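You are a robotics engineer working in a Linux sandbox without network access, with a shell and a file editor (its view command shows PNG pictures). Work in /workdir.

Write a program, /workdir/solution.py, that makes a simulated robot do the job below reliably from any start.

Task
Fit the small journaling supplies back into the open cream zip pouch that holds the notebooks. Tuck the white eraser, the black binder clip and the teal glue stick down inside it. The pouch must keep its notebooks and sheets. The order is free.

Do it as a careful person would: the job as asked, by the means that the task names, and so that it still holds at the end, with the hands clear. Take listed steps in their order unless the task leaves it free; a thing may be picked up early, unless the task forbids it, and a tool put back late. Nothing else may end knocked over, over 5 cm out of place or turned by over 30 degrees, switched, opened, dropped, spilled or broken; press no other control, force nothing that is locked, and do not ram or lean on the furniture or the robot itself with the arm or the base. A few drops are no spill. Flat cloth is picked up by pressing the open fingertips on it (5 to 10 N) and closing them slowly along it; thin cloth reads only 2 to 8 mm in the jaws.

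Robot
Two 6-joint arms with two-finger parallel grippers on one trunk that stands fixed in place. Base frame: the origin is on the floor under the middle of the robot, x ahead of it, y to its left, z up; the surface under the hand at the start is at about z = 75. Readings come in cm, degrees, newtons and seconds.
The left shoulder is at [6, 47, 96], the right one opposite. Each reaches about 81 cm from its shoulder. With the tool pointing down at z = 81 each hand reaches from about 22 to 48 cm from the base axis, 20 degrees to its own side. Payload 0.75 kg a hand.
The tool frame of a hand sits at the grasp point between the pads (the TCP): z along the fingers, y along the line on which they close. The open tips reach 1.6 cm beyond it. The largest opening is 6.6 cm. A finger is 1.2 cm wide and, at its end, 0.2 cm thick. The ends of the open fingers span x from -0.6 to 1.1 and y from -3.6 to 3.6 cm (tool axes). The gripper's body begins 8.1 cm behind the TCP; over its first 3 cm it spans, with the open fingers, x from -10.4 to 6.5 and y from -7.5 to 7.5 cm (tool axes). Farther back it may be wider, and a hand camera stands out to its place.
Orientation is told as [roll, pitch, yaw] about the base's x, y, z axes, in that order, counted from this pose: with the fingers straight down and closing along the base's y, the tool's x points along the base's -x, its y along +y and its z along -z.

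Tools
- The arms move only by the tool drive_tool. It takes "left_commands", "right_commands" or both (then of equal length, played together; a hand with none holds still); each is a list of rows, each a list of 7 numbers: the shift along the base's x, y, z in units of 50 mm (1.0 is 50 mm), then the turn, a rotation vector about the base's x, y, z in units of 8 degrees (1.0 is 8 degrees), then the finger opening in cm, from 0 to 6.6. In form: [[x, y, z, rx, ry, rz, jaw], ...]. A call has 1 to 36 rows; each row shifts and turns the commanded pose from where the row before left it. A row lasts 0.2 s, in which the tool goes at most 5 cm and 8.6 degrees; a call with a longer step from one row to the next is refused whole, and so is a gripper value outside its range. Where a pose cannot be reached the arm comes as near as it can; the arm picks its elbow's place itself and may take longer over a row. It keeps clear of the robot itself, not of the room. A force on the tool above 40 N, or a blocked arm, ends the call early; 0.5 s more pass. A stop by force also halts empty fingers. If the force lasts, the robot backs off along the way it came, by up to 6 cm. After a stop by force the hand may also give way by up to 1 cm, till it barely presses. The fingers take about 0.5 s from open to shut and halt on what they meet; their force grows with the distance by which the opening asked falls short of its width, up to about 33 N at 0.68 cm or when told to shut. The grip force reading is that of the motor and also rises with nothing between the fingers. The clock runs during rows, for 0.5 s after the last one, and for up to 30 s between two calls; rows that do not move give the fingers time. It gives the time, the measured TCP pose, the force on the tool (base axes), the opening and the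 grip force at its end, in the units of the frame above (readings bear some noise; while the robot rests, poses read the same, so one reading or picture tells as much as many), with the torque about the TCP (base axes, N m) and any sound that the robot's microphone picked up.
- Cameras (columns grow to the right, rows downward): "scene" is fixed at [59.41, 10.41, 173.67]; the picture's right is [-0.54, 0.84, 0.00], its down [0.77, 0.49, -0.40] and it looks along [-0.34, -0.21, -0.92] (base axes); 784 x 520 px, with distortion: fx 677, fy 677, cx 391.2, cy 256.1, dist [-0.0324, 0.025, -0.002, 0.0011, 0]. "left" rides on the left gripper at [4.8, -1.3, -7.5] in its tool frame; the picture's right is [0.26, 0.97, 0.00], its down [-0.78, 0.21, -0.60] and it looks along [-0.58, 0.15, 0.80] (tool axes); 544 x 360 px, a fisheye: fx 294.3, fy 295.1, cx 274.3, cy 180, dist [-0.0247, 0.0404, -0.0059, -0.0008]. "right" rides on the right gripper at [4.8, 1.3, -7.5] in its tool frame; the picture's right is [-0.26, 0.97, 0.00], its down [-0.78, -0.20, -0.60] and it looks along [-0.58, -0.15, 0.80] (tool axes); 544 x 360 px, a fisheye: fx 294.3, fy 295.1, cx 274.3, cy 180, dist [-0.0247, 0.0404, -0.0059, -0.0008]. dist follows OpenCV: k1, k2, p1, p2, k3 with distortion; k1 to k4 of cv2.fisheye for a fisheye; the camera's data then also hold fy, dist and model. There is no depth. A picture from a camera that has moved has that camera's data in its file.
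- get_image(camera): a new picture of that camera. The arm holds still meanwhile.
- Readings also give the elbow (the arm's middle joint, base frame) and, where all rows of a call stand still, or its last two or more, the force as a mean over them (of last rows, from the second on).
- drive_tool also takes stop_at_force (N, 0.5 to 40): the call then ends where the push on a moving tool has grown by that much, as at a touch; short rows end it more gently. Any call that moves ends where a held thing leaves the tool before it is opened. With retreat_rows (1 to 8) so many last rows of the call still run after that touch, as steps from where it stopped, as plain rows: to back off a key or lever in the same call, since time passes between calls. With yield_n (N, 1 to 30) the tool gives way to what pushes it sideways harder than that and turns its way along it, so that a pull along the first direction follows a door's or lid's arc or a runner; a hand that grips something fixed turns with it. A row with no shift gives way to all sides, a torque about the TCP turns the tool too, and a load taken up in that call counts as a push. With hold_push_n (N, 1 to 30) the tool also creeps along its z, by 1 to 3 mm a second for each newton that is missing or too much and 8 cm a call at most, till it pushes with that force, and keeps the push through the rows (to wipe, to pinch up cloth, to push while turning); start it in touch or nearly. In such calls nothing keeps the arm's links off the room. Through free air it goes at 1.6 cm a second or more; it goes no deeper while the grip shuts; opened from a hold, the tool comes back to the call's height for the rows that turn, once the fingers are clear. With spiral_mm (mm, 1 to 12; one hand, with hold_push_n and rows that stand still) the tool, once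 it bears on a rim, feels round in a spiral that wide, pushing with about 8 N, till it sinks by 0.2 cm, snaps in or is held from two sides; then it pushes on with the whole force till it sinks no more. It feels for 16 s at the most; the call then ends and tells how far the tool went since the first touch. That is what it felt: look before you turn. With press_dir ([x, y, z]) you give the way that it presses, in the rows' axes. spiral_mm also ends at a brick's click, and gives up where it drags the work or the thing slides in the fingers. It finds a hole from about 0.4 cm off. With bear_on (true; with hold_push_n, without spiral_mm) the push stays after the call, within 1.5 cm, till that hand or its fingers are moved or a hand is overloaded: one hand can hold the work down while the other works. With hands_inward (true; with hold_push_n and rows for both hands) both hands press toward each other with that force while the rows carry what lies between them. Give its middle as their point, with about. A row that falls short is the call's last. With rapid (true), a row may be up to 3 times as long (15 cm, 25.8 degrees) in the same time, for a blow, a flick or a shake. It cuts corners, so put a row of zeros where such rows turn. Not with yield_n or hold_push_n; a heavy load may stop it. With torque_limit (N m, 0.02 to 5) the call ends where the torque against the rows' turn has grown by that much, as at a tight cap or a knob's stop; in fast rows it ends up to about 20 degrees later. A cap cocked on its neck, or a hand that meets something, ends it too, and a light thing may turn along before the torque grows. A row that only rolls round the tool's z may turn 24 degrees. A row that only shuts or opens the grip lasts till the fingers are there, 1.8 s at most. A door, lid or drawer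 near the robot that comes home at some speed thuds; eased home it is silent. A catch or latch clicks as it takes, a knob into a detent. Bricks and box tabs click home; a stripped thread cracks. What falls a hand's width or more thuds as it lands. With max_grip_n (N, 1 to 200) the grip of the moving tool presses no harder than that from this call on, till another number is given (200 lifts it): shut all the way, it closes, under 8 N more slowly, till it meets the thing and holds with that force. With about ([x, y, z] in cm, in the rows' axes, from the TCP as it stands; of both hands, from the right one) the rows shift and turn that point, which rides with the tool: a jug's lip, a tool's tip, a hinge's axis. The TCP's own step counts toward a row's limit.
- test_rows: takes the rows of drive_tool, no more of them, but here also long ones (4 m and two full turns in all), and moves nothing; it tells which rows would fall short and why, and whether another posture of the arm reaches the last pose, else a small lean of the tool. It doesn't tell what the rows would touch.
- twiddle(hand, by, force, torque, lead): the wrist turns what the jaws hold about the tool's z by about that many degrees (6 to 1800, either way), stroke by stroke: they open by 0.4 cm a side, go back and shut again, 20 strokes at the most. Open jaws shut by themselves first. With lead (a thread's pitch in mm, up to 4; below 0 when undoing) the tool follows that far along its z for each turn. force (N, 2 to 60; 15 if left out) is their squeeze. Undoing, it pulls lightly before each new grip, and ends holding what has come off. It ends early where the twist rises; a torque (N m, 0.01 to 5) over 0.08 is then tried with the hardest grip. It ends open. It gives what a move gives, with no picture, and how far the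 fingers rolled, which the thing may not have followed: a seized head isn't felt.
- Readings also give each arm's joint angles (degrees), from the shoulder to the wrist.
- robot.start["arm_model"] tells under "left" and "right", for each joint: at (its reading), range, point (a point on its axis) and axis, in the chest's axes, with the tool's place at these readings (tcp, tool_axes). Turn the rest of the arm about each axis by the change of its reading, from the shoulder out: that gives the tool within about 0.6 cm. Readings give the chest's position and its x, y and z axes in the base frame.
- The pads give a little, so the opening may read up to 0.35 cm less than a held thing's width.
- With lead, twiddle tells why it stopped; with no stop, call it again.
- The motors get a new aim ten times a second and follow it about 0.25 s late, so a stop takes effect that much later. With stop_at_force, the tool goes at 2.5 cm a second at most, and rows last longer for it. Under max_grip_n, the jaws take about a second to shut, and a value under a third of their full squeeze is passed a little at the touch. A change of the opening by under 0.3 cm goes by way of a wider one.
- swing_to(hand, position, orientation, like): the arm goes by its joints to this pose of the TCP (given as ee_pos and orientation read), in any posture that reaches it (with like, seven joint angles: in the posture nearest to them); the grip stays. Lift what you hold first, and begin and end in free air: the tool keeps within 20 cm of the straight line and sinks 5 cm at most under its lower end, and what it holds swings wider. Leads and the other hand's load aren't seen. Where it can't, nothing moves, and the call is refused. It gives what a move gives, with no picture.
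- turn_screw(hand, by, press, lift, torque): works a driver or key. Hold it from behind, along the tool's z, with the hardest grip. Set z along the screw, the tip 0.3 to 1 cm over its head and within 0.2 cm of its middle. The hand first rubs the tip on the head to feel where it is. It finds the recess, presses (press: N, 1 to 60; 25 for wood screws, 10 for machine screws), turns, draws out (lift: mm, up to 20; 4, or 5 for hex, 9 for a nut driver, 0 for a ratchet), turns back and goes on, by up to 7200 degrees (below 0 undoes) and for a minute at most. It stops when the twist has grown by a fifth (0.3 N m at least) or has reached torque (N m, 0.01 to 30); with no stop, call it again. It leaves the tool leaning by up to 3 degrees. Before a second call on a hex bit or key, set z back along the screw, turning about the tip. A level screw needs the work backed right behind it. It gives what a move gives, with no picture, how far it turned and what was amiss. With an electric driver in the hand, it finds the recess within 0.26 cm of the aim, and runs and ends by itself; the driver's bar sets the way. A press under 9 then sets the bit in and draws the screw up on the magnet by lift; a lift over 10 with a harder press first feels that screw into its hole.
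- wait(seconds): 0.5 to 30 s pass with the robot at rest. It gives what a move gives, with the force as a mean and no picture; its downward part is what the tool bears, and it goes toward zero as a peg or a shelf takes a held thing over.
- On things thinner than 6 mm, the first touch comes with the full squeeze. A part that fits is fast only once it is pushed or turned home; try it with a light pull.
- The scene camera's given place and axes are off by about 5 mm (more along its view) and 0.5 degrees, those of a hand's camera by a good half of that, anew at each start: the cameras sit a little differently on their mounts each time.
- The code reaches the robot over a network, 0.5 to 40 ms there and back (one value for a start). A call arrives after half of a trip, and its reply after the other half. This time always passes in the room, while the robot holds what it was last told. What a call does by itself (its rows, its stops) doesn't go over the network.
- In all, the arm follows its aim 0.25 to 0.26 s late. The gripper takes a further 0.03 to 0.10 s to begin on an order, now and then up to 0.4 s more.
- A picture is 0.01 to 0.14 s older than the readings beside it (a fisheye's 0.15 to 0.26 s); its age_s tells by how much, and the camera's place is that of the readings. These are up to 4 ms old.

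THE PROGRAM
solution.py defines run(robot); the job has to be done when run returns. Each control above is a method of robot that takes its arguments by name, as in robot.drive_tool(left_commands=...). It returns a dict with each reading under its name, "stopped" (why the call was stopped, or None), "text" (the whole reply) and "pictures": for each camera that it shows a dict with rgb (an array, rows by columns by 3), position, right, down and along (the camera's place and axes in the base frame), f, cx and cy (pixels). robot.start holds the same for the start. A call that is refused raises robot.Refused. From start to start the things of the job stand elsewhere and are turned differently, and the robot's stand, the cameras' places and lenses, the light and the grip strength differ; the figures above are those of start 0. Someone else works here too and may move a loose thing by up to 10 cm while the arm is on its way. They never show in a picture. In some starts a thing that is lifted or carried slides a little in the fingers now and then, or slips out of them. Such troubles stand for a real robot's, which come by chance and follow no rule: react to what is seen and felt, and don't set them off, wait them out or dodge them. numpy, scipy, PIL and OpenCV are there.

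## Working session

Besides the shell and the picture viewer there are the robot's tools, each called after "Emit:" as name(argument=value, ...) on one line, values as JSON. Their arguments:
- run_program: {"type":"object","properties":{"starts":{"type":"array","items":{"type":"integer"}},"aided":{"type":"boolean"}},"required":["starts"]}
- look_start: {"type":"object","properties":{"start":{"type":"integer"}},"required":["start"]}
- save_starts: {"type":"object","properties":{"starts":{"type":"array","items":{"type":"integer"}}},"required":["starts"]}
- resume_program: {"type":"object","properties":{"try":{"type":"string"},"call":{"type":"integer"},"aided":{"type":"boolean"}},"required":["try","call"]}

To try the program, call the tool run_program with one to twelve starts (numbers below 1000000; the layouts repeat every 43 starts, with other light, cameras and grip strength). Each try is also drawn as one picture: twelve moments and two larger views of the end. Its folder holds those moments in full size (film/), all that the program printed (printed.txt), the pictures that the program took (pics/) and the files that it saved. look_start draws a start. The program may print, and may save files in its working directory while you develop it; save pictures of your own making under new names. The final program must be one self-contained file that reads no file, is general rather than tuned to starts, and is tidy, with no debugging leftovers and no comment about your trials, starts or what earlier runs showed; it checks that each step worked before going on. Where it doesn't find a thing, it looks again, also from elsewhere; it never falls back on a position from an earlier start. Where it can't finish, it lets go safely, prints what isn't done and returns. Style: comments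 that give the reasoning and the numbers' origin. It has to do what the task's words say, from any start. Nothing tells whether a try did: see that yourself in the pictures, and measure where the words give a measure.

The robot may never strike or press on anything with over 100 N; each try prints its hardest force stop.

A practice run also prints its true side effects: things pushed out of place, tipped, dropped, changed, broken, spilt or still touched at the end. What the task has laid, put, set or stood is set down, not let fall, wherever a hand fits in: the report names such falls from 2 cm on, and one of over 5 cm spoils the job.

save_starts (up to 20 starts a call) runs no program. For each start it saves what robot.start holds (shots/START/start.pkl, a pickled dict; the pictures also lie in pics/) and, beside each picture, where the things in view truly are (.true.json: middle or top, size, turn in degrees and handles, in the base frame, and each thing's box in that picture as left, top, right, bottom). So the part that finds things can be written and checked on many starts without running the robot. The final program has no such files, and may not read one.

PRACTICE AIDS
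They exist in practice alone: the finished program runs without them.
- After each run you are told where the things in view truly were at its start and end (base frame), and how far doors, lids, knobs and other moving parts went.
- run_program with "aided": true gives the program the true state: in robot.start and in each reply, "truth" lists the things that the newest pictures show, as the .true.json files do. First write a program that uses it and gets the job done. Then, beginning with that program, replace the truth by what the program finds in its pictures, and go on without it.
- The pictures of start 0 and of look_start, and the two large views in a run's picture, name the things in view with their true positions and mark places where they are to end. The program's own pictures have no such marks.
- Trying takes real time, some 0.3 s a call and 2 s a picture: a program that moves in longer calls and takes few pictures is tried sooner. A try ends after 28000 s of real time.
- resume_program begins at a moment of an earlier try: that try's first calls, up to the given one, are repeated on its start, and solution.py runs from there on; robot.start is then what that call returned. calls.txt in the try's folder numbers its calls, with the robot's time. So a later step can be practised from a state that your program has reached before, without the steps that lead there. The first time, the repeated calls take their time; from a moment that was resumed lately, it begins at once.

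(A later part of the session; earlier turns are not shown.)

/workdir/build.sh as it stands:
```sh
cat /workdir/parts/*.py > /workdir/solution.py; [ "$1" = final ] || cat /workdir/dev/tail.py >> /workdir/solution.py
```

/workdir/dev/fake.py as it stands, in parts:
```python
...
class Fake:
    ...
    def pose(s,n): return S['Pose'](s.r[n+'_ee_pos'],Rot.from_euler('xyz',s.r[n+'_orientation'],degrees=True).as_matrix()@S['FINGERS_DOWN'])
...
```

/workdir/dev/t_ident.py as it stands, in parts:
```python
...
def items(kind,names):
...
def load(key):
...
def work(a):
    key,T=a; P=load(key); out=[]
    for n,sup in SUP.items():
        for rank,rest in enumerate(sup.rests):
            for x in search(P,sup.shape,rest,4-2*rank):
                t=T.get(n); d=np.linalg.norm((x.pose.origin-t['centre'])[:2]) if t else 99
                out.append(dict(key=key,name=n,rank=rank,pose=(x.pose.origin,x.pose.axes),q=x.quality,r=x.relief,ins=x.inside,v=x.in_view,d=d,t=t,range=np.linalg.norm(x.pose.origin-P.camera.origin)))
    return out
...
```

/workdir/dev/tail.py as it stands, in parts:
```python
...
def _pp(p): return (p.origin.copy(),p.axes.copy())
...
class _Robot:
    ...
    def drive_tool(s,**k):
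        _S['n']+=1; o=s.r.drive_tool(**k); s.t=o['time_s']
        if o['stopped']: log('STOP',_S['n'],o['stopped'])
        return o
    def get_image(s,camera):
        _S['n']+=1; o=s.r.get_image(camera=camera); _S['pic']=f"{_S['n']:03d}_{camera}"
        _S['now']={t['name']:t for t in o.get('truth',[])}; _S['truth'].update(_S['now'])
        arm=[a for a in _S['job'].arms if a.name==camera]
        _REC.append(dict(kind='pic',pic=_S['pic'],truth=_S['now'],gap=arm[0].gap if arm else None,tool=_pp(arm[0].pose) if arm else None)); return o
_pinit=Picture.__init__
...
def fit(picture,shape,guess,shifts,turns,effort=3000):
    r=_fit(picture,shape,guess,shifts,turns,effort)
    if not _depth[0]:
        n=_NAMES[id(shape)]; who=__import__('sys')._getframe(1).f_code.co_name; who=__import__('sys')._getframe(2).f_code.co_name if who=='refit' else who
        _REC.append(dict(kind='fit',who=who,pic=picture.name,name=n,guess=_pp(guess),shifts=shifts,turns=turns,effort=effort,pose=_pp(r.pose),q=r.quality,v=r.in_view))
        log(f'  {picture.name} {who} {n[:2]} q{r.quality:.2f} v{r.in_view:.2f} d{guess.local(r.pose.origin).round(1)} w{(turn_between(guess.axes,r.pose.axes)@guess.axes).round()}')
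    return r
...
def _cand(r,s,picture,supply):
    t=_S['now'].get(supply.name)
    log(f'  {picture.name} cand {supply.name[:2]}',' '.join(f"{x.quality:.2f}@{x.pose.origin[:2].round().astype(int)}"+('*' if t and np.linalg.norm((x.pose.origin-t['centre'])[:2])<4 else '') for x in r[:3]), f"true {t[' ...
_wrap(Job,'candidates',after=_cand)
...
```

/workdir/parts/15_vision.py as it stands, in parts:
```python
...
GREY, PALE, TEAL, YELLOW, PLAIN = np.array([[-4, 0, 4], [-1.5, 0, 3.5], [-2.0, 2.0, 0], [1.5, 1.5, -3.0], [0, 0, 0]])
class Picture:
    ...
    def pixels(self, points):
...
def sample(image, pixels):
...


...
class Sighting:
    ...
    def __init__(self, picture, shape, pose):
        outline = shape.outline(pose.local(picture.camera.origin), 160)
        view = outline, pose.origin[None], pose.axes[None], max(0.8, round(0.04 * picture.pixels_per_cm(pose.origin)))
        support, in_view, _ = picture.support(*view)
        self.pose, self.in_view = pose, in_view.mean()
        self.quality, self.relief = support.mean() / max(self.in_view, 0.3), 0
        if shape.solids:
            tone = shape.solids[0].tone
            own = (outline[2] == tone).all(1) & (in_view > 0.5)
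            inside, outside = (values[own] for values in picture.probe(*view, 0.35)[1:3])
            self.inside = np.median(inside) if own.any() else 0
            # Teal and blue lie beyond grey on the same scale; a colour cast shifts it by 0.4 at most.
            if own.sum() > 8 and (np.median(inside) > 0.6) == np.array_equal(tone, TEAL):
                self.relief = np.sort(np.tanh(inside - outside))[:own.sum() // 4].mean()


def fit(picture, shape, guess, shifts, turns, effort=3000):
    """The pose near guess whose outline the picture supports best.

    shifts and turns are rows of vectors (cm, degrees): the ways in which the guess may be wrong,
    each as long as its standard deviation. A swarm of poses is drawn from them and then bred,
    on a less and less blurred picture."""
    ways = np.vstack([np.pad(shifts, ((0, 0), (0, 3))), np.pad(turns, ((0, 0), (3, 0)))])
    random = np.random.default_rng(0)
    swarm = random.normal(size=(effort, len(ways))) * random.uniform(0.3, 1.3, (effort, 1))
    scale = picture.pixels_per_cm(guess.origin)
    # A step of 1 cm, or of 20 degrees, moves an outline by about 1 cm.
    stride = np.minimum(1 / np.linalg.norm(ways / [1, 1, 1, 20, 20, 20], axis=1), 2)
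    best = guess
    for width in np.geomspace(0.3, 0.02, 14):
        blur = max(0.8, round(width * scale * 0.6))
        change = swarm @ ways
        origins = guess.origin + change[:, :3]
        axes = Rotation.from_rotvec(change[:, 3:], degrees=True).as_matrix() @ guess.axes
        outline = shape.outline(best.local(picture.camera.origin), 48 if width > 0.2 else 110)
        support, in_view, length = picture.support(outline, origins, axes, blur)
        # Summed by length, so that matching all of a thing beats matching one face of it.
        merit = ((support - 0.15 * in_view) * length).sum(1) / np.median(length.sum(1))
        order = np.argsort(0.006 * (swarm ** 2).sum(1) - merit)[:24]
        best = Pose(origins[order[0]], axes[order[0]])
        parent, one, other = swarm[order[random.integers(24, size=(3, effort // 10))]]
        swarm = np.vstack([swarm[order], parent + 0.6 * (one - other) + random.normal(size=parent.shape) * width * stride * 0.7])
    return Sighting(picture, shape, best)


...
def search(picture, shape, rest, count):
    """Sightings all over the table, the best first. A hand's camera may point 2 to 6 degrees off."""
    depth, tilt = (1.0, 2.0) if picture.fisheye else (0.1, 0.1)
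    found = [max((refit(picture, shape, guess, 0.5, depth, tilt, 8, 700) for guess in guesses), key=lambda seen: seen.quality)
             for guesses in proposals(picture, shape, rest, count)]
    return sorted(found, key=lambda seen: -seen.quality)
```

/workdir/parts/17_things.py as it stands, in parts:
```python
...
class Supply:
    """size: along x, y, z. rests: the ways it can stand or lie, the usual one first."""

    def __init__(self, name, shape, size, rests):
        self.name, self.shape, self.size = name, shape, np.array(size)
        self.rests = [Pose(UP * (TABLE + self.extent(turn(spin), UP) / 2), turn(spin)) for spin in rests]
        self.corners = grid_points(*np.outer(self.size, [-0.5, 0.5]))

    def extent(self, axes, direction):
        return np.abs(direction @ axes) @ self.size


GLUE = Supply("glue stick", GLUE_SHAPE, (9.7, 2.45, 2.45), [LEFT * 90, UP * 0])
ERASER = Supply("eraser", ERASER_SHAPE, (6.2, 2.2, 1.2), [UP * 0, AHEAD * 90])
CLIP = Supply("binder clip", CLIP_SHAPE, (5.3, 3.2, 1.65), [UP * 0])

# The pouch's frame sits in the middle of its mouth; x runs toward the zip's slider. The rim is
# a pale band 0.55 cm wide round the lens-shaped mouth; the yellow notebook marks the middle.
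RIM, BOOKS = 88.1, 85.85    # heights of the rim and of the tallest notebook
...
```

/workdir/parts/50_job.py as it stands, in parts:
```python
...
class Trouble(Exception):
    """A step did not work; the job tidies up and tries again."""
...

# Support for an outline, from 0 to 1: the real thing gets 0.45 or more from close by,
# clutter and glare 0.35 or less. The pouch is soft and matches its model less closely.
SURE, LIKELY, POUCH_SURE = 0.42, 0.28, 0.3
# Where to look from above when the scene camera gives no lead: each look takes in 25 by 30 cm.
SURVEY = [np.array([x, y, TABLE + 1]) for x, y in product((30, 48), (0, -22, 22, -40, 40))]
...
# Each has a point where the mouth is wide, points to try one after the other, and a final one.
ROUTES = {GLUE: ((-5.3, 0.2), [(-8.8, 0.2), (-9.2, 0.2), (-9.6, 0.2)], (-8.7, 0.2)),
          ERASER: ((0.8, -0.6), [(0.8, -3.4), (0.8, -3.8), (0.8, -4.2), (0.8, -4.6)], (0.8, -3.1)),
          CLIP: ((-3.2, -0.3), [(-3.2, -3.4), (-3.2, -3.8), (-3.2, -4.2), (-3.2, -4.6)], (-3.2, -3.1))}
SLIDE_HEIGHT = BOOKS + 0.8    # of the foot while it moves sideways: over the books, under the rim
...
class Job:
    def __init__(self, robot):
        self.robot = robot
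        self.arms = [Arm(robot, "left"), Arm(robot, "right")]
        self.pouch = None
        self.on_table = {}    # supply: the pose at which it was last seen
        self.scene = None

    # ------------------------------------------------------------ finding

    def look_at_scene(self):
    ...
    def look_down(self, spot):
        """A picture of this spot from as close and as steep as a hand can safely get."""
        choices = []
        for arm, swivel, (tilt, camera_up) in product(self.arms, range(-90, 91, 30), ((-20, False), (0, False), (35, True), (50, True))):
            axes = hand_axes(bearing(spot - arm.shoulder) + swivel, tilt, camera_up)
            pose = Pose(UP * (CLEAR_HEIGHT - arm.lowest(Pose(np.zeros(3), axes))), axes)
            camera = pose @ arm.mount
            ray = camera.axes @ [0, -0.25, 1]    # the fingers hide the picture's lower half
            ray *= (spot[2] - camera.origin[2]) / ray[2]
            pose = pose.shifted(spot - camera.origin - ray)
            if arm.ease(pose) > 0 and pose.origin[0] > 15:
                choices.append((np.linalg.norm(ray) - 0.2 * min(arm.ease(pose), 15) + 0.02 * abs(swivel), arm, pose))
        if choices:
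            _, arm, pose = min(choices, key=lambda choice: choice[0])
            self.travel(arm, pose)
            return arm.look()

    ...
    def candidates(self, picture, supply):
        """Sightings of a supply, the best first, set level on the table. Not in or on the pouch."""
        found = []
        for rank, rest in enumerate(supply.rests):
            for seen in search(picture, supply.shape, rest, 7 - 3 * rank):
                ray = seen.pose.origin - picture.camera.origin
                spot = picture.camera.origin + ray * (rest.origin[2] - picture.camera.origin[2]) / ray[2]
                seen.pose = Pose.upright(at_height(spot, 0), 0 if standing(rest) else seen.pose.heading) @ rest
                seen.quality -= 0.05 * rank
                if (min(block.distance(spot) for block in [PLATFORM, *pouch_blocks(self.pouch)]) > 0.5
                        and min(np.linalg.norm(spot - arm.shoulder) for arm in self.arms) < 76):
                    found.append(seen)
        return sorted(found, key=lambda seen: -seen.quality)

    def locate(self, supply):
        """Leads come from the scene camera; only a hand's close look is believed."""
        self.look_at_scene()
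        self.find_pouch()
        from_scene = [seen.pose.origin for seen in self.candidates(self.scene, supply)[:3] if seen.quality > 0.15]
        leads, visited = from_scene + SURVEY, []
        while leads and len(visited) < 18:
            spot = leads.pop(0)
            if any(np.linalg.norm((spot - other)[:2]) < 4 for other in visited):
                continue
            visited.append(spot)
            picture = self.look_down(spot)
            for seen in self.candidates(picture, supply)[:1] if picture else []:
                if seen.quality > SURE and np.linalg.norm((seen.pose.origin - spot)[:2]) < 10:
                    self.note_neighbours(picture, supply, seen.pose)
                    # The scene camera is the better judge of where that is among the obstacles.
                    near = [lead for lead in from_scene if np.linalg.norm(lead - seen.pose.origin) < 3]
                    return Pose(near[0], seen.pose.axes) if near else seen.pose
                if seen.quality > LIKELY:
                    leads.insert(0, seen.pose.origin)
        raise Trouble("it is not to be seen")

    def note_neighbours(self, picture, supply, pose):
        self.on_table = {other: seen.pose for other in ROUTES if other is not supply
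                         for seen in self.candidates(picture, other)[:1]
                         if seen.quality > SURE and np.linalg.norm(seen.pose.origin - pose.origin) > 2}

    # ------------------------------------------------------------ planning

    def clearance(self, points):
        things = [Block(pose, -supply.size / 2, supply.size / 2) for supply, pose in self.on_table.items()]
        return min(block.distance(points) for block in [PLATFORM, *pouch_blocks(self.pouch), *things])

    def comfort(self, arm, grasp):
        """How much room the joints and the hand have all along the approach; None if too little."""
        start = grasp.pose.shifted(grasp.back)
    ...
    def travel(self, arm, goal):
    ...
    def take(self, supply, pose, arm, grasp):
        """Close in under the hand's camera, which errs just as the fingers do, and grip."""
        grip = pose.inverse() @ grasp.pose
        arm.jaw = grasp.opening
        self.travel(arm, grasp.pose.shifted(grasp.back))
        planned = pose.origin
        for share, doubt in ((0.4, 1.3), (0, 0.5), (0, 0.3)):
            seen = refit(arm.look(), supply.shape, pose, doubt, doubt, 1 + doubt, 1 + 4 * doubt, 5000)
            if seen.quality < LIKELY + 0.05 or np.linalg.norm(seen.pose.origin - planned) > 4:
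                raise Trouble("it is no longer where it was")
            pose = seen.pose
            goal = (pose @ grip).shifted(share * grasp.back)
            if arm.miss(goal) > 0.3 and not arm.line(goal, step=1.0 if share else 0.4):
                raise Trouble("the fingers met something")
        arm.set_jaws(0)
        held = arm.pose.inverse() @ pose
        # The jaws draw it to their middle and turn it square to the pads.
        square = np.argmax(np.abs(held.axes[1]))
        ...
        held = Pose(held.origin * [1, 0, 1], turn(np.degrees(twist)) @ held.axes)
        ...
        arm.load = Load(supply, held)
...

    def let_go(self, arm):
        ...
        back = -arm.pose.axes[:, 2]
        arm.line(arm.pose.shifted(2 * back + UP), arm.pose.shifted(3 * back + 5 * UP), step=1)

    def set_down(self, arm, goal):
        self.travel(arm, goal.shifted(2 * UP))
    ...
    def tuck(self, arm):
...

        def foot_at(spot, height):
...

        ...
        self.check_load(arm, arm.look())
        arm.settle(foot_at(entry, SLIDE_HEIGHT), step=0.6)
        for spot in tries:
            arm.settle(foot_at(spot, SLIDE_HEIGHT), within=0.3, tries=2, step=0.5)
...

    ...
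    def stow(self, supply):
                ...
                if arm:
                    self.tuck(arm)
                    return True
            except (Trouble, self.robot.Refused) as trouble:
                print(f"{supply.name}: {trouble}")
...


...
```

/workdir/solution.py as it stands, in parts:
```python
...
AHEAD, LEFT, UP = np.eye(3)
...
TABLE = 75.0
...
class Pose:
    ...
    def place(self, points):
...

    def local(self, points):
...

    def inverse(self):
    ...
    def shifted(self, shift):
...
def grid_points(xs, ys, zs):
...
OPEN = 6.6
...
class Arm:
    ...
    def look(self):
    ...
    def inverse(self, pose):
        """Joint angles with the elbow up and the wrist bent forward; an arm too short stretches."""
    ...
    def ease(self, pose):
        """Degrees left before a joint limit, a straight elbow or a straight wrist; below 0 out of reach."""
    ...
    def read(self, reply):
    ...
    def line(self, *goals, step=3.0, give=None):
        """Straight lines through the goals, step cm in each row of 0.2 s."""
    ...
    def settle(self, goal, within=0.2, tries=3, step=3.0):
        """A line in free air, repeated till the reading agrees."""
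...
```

View /workdir/view/m.png

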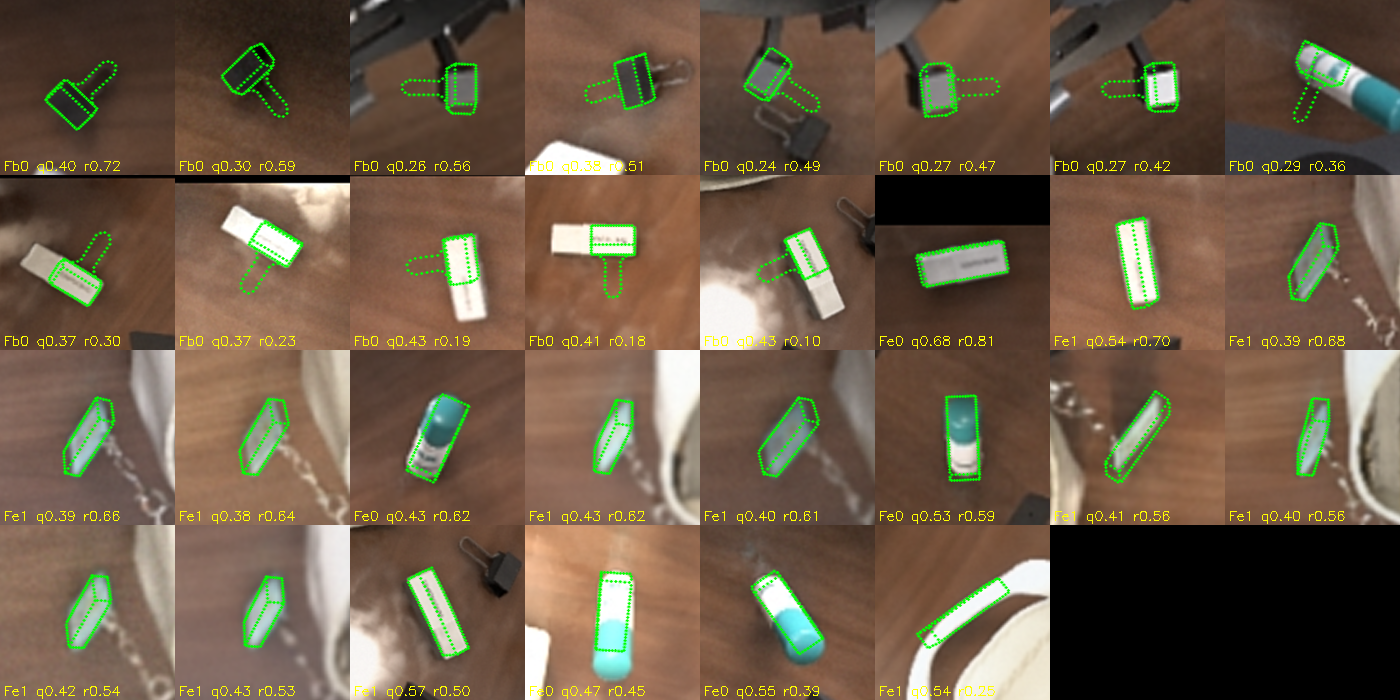

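```bash
cd /workdir && python - <<'E'
p='parts/15_vision.py'; s=open(p).read()
a=s.index("            self.inside = np.median"); b=s.index("def fit(")
s=s[:a]+'''            # Teal and blue lie beyond grey on the same scale: grey reads 0.2 at most, teal 0.65 or more.
            right_colour = (inside > 0.5) == np.array_equal(tone, TEAL)
            self.relief = np.sort([0, *np.tanh(inside - outside) * right_colour])[:own.sum() // 4 + 1].mean()


'''+s[b:]
s=s.replace("    return sorted(found, key=lambda seen: -seen.quality)","    return sorted(found, key=lambda seen: -seen.quality)")
open(p,'w').write(s)

p='parts/17_things.py'; s=open(p).read()
s=s.replace('''    """size: along x, y, z. rests: the ways it can stand or lie, the usual one first."""

    def __init__(self, name, shape, size, rests):
        self.name, self.shape, self.size = name, shape, np.array(size)
''','''    """size: along x, y, z. rests: the ways it can stand or lie, the usual one first.
    quality: the least that its outline gets in a clear view."""

    def __init__(self, name, shape, size, rests, quality):
        self.name, self.shape, self.size, self.quality = name, shape, np.array(size), quality
''')
s=s.replace('''        return np.abs(direction @ axes) @ self.size
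''','''        return np.abs(direction @ axes) @ self.size

    def certain(self, seen):
        return seen.in_view > 0.85 and seen.quality > self.quality and seen.relief > 0.3

    def likely(self, seen):
        return seen.quality > 0.75 * self.quality and seen.relief > 0.12
''')
s=s.replace("UP * 0])\nERASER","UP * 0], 0.4)\nERASER").replace("AHEAD * 90])","AHEAD * 90], 0.48)").replace("1.65), [UP * 0])","1.65), [UP * 0], 0.28)")
open(p,'w').write(s)

p='parts/50_job.py'; s=open(p).read()
a=s.index("# Support for an outline"); b=s.index("# Where to look from above")
s=s[:a]+"POUCH_QUALITY = 0.3    # the least that its rim gets in a clear view\n"+s[b:]
s=s.replace("POUCH_SURE","POUCH_QUALITY")
s=s.replace('''        self.scene = None

''','''        self.scene = None
        self.random = np.random.default_rng(0)

''',1)
s=s.replace('''        """A picture of this spot from as close and as steep as a hand can safely get."""''','''        """A picture of this spot from as close as a hand can safely get.

        It looks aslant by some 25 degrees, since the lamp is mirrored in what lies right below,
        and each time from another side, in case something was in the way."""''')
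s=s.replace("((-20, False), (0, False), (35, True), (50, True))","((0, False), (50, True))")
s=s.replace("choices.append((np.linalg.norm(ray) - 0.2 * min(arm.ease(pose), 15) + 0.02 * abs(swivel), arm, pose))",
 "effort = np.abs(arm.inverse(pose) - arm.q).max() / 60 + abs(swivel) / 60 - min(arm.ease(pose), 15) / 5\n                choices.append((effort + self.random.uniform(0, 2), arm, pose))")
s=s.replace('''            self.travel(arm, pose)
            return arm.look()''','''            arm.jaw = OPEN
            self.travel(arm, pose)
            return arm.look()''')
s=s.replace("for arm, swivel, (tilt, camera_up) in product(self.arms, range","free = [arm for arm in self.arms if not arm.load]\n        for arm, swivel, (tilt, camera_up) in product(free, range")
s=s.replace("rest, 7 - 3 * rank):","rest, 5 - 3 * rank):").replace("seen.quality -= 0.05 * rank","seen.quality -= 0.08 * rank * (supply is ERASER)    # flat or on edge, it looks much the same")
s=s.replace('''                    found.append(seen)
        return sorted(found, key=lambda seen: -seen.quality)''','''                    found.append(seen)
        return sorted(filter(supply.likely, found), key=lambda seen: -seen.quality - seen.relief / 2)

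    def glare(self):
        """Where the lamp's reflection blinds the scene camera."""
        ground = grid_points(np.arange(20, 60), np.arange(-35, 35), [TABLE]).reshape(40, 70, 3)
        brightness = cv2.blur(sample(self.scene.rgb, self.scene.pixels(ground)).min(-1), (7, 7))
        return ground.reshape(-1, 3)[brightness.argmax()]''')
a=s.index("        from_scene = [seen"); b=s.index("    # ------------------------------------------------------------ planning")
s=s[:a]+'''        from_scene = self.candidates(self.scene, supply)
        leads = ([seen.pose.origin for seen in from_scene[:1] if supply.certain(seen)]
                 + [pose.origin for other, pose in self.on_table.items() if other is supply]
                 + [self.glare()] + [seen.pose.origin for seen in from_scene[:3]] + SURVEY)
        visited = []
        while leads and len(visited) < 18:
            spot = leads.pop(0)
            if sum(np.linalg.norm((spot - other)[:2]) < 5 for other in visited) > 1:
                continue
            visited.append(spot)
            picture = self.look_down(spot)
            for seen in self.candidates(picture, supply)[:1] if picture else []:
                if supply.certain(seen) and np.linalg.norm((seen.pose.origin - spot)[:2]) < 10:
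                    self.note_neighbours(picture, supply)
                    return seen.pose
                leads.insert(0, seen.pose.origin)
        raise Trouble("it is not to be seen")

    def note_neighbours(self, picture, supply):
        self.on_table = {other: seen.pose for other in self.left_out if other is not supply
                         for seen in self.candidates(picture, other)[:1] if other.certain(seen)}

'''+s[b:]
s=s.replace('''        self.on_table = {}    # supply''','''        self.left_out = list(ROUTES)
        self.on_table = {}    # supply''')
s=s.replace("if seen.quality < LIKELY + 0.05 or np","if seen.quality < 0.75 * supply.quality or np")
s=s.replace("        if seen.quality > LIKELY:\n            arm.load","        if seen.quality > 0.75 * load.supply.quality:\n            arm.load")
s=s.replace('''        arm.line(arm.pose.shifted(2 * back + UP), arm.pose.shifted(3 * back + 5 * UP), step=1)
''','''        arm.line(arm.pose.shifted(2 * back + UP), arm.pose.shifted(3 * back + 5 * UP), step=1)
        arm.jaw = OPEN
''')
s=s.replace('''        arm.settle(foot_at(entry, SLIDE_HEIGHT), step=0.6)
''','''        # One picture tells the height only to 1.5 cm, so the foot feels for the top of the books.
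        if arm.line(foot_at(entry, BOOKS - 2.5), step=0.35, give=0.65):
            raise Trouble("the notebooks are not to be felt")
        pouch = pouch.shifted(UP * (pouch.local(arm.pose.place(arm.load.foot))[2] + RIM - BOOKS))
        arm.settle(foot_at(entry, SLIDE_HEIGHT), step=0.6)
''')
s=s.replace('''                    self.tuck(arm)
                    return True''','''                    self.tuck(arm)
                    self.left_out.remove(supply)
                    return True''')
s=s.replace("GLUE: ((-5.3, 0.2)","GLUE: ((-4.8, 0.2)").replace("ERASER: ((0.8, -0.6)","ERASER: ((0.8, -0.2)").replace("CLIP: ((-3.2, -0.3)","CLIP: ((-3.2, 0)")
open(p,'w').write(s)

p='dev/tail.py'; s=open(p).read()
s=s.replace('''s.t=o['time_s']
''','''s.t=o['time_s']
        h='left' if 'left_commands' in k else 'right'; a=[a for a in _S['job'].arms if a.name==h][0]
        _REC.append(dict(kind='drive',n=_S['n'],who=[__import__('sys')._getframe(i).f_code.co_name for i in (2,3,4,5)],rows=len(k[h+'_commands']),cmd=a.commanded.origin.copy(),pos=np.array(o[h+'_ee_pos']),force=np.array(o[h+'_contact_force']),gap=o[h+'_finger_gap'],stop=o['stopped']))
''')
s=s.replace("q{r.quality:.2f} v{r.in_view:.2f} d","q{r.quality:.2f} r{r.relief:.2f} v{r.in_view:.2f} d").replace('''f"{x.quality:.2f}@''','''f"{x.quality:.2f}/{x.relief:.2f}@''')
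s=s.replace("tool=_pp(arm[0].pose) if arm else None))","tool=_pp(arm[0].pose) if arm else None,load=(arm[0].load.supply.name,_pp(arm[0].load.pose)) if arm and arm[0].load else None,pouch=_pp(_S['job'].pouch) if _S['job'].pouch else None))")
open(p,'w').write(s)
E
sed -i 's/ins=x.inside,//' dev/t_ident.py; sh build.sh; python -c "import ast;ast.parse(open('/workdir/solution.py').read())"; sed -n '/def tuck/,/def recover/p' parts/50_job.py
```

```text
    def tuck(self, arm):
        entry, tries, final = ROUTES[arm.load.supply]
        axes, seen = self.sight_pouch(arm)
        # The tilt of the seen pouch is the arm's error. Level it about the foot, whose place in it is known.
        foot = arm.pose.place(arm.load.foot)
        pouch = Pose.upright(foot - turn(UP * seen.heading) @ seen.local(foot), seen.heading)

        def foot_at(spot, height):
            return Pose(pouch.place([*spot, height - RIM]) - axes @ arm.load.foot, axes)

        arm.line(foot_at(entry, CLEAR_HEIGHT), foot_at(entry, RIM + 0.6), step=1.5)
        self.check_load(arm, arm.look())
        # One picture tells the height only to 1.5 cm, so the foot feels for the top of the books.
        if arm.line(foot_at(entry, BOOKS - 2.5), step=0.35, give=0.65):
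            raise Trouble("the notebooks are not to be felt")
        pouch = pouch.shifted(UP * (pouch.local(arm.pose.place(arm.load.foot))[2] + RIM - BOOKS))
        arm.settle(foot_at(entry, SLIDE_HEIGHT), step=0.6)
        for spot in tries:
            arm.settle(foot_at(spot, SLIDE_HEIGHT), within=0.3, tries=2, step=0.5)
            if arm.line(foot_at(spot, BOOKS - 2), step=0.45, give=0.75):
                break
            self.check_grip(arm)
            arm.settle(foot_at(spot, SLIDE_HEIGHT), within=0.3, tries=2, step=0.5)
        else:
            arm.line(foot_at(entry, SLIDE_HEIGHT), step=0.5)
            raise Trouble("it finds no gap")
        arm.line(foot_at(final, RELEASE_HEIGHT + (axes @ arm.load.foot)[2]), step=0.6, give=1.2)
        self.let_go(arm)

    def recover(self):
```

Emit:
run_program(starts=[0,5,9,26], aided=true)

```text
start 0: the program ran to its end; ended at 364 s after 249 calls; force stops 0; side effects: none; picture: runs/020_start0/film.png
truly, at the start (base frame, cm): glue stick middle [35.1, 12.5, 79.8], turned 152.0 degrees; canvas zip pouch middle [57.1, -15.5, 80.8]; eraser middle [39.0, -5.3, 75.6], turned 21.0 degrees; binder clip middle [36.7, -11.7, 75.8], turned -101.0 degrees; sticker sheet middle [56.3, -18.0, 80.7], its own corners [[50.5, -17.3, 75.1], [62.0, -18.9, 75.1], [62.1, -18.5, 86.2], [50.6, -17.0, 86.2]], 10% lying open; sticker sheet middle [56.3, -17.8, 80.5], its own corners [[50.2, -17.1, 75.1], [62.3, -18.7, 75.1], [62.4, -18.5, 85.9], [50.3, -16.9, 85.9]], 10% lying open; kraft card middle [56.6, -18.2, 80.7], its own corners [[52.2, -17.8, 75.1], [61.1, -18.9, 75.1], [61.1, -18.5, 86.3], [52.2, -17.4, 86.3]], 12% lying open; grey notebook middle [57.0, -17.0, 80.2], turned 83.0 degrees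; grey notebook cover middle [57.1, -16.2, 80.3], turned to -0.0 degrees (shut 0.0, open 180.0); yellow notebook cover middle [57.8, -14.9, 80.7], turned to 0.0 degrees (shut 0.0, open 180.0); yellow notebook middle [57.7, -15.6, 80.8], turned 82.0 degrees; white memo book middle [57.9, -14.0, 80.3], turned -90.0 degrees; white memo book cover middle [58.0, -13.3, 80.4], turned to -0.0 degrees (shut 0.0, open 180.0); black sticker album cover middle [57.9, -12.8, 80.0], turned to -0.0 degrees (shut 0.0, open 180.0); black sticker album middle [57.9, -13.1, 79.9], turned -97.0 degrees; zip pull middle [65.9, -17.8, 87.7], turned to -5.5 degrees (shut 0.0, open 25.0)
truly, at the end (base frame, cm): glue stick middle [48.8, -14.7, 81.0], turned -170.0 degrees; canvas zip pouch middle [56.9, -15.7, 80.6]
truly, parts that move: grey notebook cover turns from 0 (shut) to 180 (open) degrees: -0 at the start, -0 to -0 on the way, -0 at the end; yellow notebook cover turns from 0 (shut) to 180 (open) degrees: 0 at the start, 0 to 0 on the way, -0 at the end; white memo book cover turns from 0 (shut) to 180 (open) degrees: -0 at the start, -0 to -0 on the way, -0 at the end; black sticker album cover turns from 0 (shut) to 180 (open) degrees: -0 at the start, -0 to -0 on the way, -0 at the end; zip pull turns from 0 (shut) to 25 (open) degrees: -5.5 at the start, -5.5 to 25 on the way, 25 at the end; key ring turns from 0 (shut) to 120 (open) degrees: -3.5 at the start, -25.6 to -3.5 on the way, -23.2 at the end; lobster clasp turns from 0 (shut) to 110 (open) degrees: -1.4 at the start, -19.1 to -1.4 on the way, -16.8 at the end; chain link turns from 0 (shut) to 110 (open) degrees: 0.3 at the start, 0.3 to 0.3 on the way, 0.3 at the end
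eraser: it slipped out of the fingers
All three are in the pouch.

start 5: the program ran to its end; ended at 440 s after 176 calls; force stops 0; side effects: none; picture: runs/020_start5/film.png
truly, at the start (base frame, cm): glue stick middle [44.6, 7.0, 79.8], turned -7.0 degrees; canvas zip pouch middle [67.1, -15.5, 80.8]; eraser middle [40.4, -6.0, 75.6], turned 68.0 degrees; binder clip middle [25.3, -25.8, 75.8], turned 146.0 degrees; sticker sheet middle [66.3, -18.0, 80.7], its own corners [[60.5, -17.3, 75.1], [72.0, -18.9, 75.1], [72.1, -18.5, 86.2], [60.6, -17.0, 86.2]], 10% lying open; sticker sheet middle [66.3, -17.8, 80.5], its own corners [[60.2, -17.1, 75.1], [72.3, -18.7, 75.1], [72.4, -18.5, 85.9], [60.3, -16.9, 85.9]], 10% lying open; kraft card middle [66.6, -18.2, 80.7], its own corners [[62.2, -17.8, 75.1], [71.1, -18.9, 75.1], [71.1, -18.5, 86.3], [62.2, -17.4, 86.3]], 12% lying open; grey notebook middle [67.0, -17.0, 80.2], turned 83.0 degrees; grey notebook cover middle [67.1, -16.2, 80.3], turned to -0.0 degrees (shut 0.0, open 180.0); yellow notebook middle [67.7, -15.6, 80.8], turned 82.0 degrees; yellow notebook cover middle [67.8, -14.9, 80.7], turned to 0.0 degrees (shut 0.0, open 180.0); white memo book middle [67.9, -14.0, 80.3], turned -90.0 degrees; white memo book cover middle [68.0, -13.3, 80.4], turned to -0.0 degrees (shut 0.0, open 180.0); pen middle [56.0, -42.1, 76.0], turned -142.0 degrees; black sticker album middle [67.9, -13.1, 79.9], turned -97.0 degrees; black sticker album cover middle [67.9, -12.8, 80.0], turned to -0.0 degrees (shut 0.0, open 180.0)
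truly, at the end (base frame, cm): glue stick middle [57.3, -13.3, 79.9], turned -100.0 degrees; canvas zip pouch middle [67.2, -15.5, 80.8]; eraser middle [40.4, -6.0, 75.6], turned 68.0 degrees; binder clip middle [25.3, -25.8, 75.8], turned 146.0 degrees
truly, parts that move: grey notebook cover turns from 0 (shut) to 180 (open) degrees: -0 at the start, -0 to -0 on the way, 0 at the end; yellow notebook cover turns from 0 (shut) to 180 (open) degrees: 0 at the start, 0 to 0 on the way, 0 at the end; white memo book cover turns from 0 (shut) to 180 (open) degrees: -0 at the start, -0 to -0 on the way, -0 at the end; black sticker album cover turns from 0 (shut) to 180 (open) degrees: -0 at the start, -0 to -0 on the way, -0 at the end; zip pull turns from 0 (shut) to 25 (open) degrees: -5.5 at the start, -5.5 to 25 on the way, 25 at the end; lobster clasp turns from 0 (shut) to 110 (open) degrees: -1.4 at the start, -1.4 to -1.4 on the way, -1.4 at the end; key ring turns from 0 (shut) to 120 (open) degrees: -3.5 at the start, -3.8 to -2.4 on the way, -2.9 at the end; pink sticker book cover turns from 0 (shut) to 180 (open) degrees: -0 at the start, -0 to -0 on the way, -0 at the end
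glue stick: it slipped out of the fingers
glue stick: it slipped out of the fingers
eraser: no hand can get at it
eraser: no hand can get at it
eraser: no hand can get at it
eraser: no hand can get at it
eraser: no hand can get at it
eraser: no hand can get at it
eraser: no hand can get at it
binder clip: no hand can get at it
binder clip: no hand can get at it
binder clip: no hand can get at it
binder clip: no hand can get at it
binder clip: no hand can get at it
binder clip: no hand can get at it
binder clip: no hand can get at it
Not in the pouch: eraser, binder clip

start 9: the program ran to its end; ended at 331 s after 256 calls; force stops 0; side effects: none; picture: runs/020_start9/film.png
truly, at the start (base frame, cm): glue stick middle [33.7, 13.7, 79.8], turned 144.0 degrees; canvas zip pouch middle [57.1, -0.5, 80.8]; eraser middle [24.8, 11.2, 75.6], turned 82.0 degrees; binder clip middle [32.6, -22.7, 75.8], turned -9.0 degrees; pen middle [46.0, -27.1, 76.0], turned -142.0 degrees; pink sticker book cover middle [49.4, -23.4, 75.5], turned to -0.0 degrees (shut 0.0, open 180.0); mesh pen pouch middle [48.2, -28.5, 76.5]; pink sticker book middle [49.3, -23.3, 75.2], turned -45.0 degrees; brush pen middle [48.7, -27.7, 76.1], turned 43.0 degrees; highlighter middle [50.9, -28.7, 76.5], turned 43.0 degrees; sticker sheet middle [56.3, -3.0, 80.7], its own corners [[50.5, -2.3, 75.1], [62.0, -3.9, 75.1], [62.1, -3.5, 86.2], [50.6, -2.0, 86.2]], 10% lying open; grey notebook middle [57.0, -2.0, 80.2], turned 83.0 degrees; pen middle [51.2, -31.0, 76.1], turned -137.0 degrees; grey notebook cover middle [57.2, -1.2, 80.3], turned to -0.0 degrees (shut 0.0, open 180.0); yellow notebook middle [57.7, -0.6, 80.8], turned 82.0 degrees; yellow notebook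 cover middle [57.8, 0.1, 80.7], turned to 0.0 degrees (shut 0.0, open 180.0)
truly, at the end (base frame, cm): glue stick middle [48.8, 0.4, 80.8], turned 7.0 degrees; canvas zip pouch middle [56.9, -0.7, 80.6]
truly, parts that move: pink sticker book cover turns from 0 (shut) to 180 (open) degrees: -0 at the start, -0 to -0 on the way, -0 at the end; grey notebook cover turns from 0 (shut) to 180 (open) degrees: -0 at the start, -0 to -0 on the way, -0 at the end; yellow notebook cover turns from 0 (shut) to 180 (open) degrees: 0 at the start, 0 to 0 on the way, -0 at the end; black sticker album cover turns from 0 (shut) to 180 (open) degrees: -0 at the start, -0 to -0 on the way, -0 at the end; white memo book cover turns from 0 (shut) to 180 (open) degrees: -0 at the start, -0 to 0.2 on the way, 0.2 at the end; zip pull turns from 0 (shut) to 25 (open) degrees: -5.5 at the start, -5.5 to 25 on the way, 25 at the end; key ring turns from 0 (shut) to 120 (open) degrees: -3.5 at the start, -28.7 to 0.8 on the way, -23.8 at the end; lobster clasp turns from 0 (shut) to 110 (open) degrees: -1.4 at the start, -16.7 to -1.4 on the way, -10.5 at the end
binder clip: it is not to be seen
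All three are in the pouch.

start 26: the program ran to its end; ended at 468 s after 308 calls; force stops 0; side effects: none; picture: runs/020_start26/film.png
truly, at the start (base frame, cm): glue stick middle [36.1, 26.6, 79.8], turned -1.0 degrees; canvas zip pouch middle [58.4, 29.4, 80.8]; eraser middle [32.5, 1.8, 75.6], turned -135.0 degrees; binder clip middle [57.2, -16.8, 75.8], turned 76.0 degrees
truly, at the end (base frame, cm): glue stick middle [51.9, 24.2, 81.0], turned -10.0 degrees; canvas zip pouch middle [58.5, 29.0, 80.6]; eraser middle [61.6, 27.9, 78.6], turned 53.0 degrees; binder clip middle [57.9, 25.2, 77.9], turned 27.0 degrees
truly, parts that move: yellow notebook cover turns from 0 (shut) to 180 (open) degrees: 0 at the start, 0 to 0.3 on the way, -0 at the end; white memo book cover turns from 0 (shut) to 180 (open) degrees: -0 at the start, -0 to -0 on the way, -0 at the end; grey notebook cover turns from 0 (shut) to 180 (open) degrees: -0 at the start, -0 to -0 on the way, -0 at the end; black sticker album cover turns from 0 (shut) to 180 (open) degrees: -0 at the start, -0 to -0 on the way, -0 at the end; zip pull turns from 0 (shut) to 25 (open) degrees: -5.5 at the start, -6.6 to 25 on the way, 25 at the end; key ring turns from 0 (shut) to 120 (open) degrees: -3 at the start, -31.5 to -3 on the way, -31.5 at the end; pink sticker book cover turns from 0 (shut) to 180 (open) degrees: -0 at the start, -0 to -0 on the way, -0 at the end; lobster clasp turns from 0 (shut) to 110 (open) degrees: -16.6 at the start, -25.3 to -14.5 on the way, -16.6 at the end
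eraser: it is no longer where it was
eraser: it is no longer where it was
eraser: it is no longer where it was
All three are in the pouch.
```

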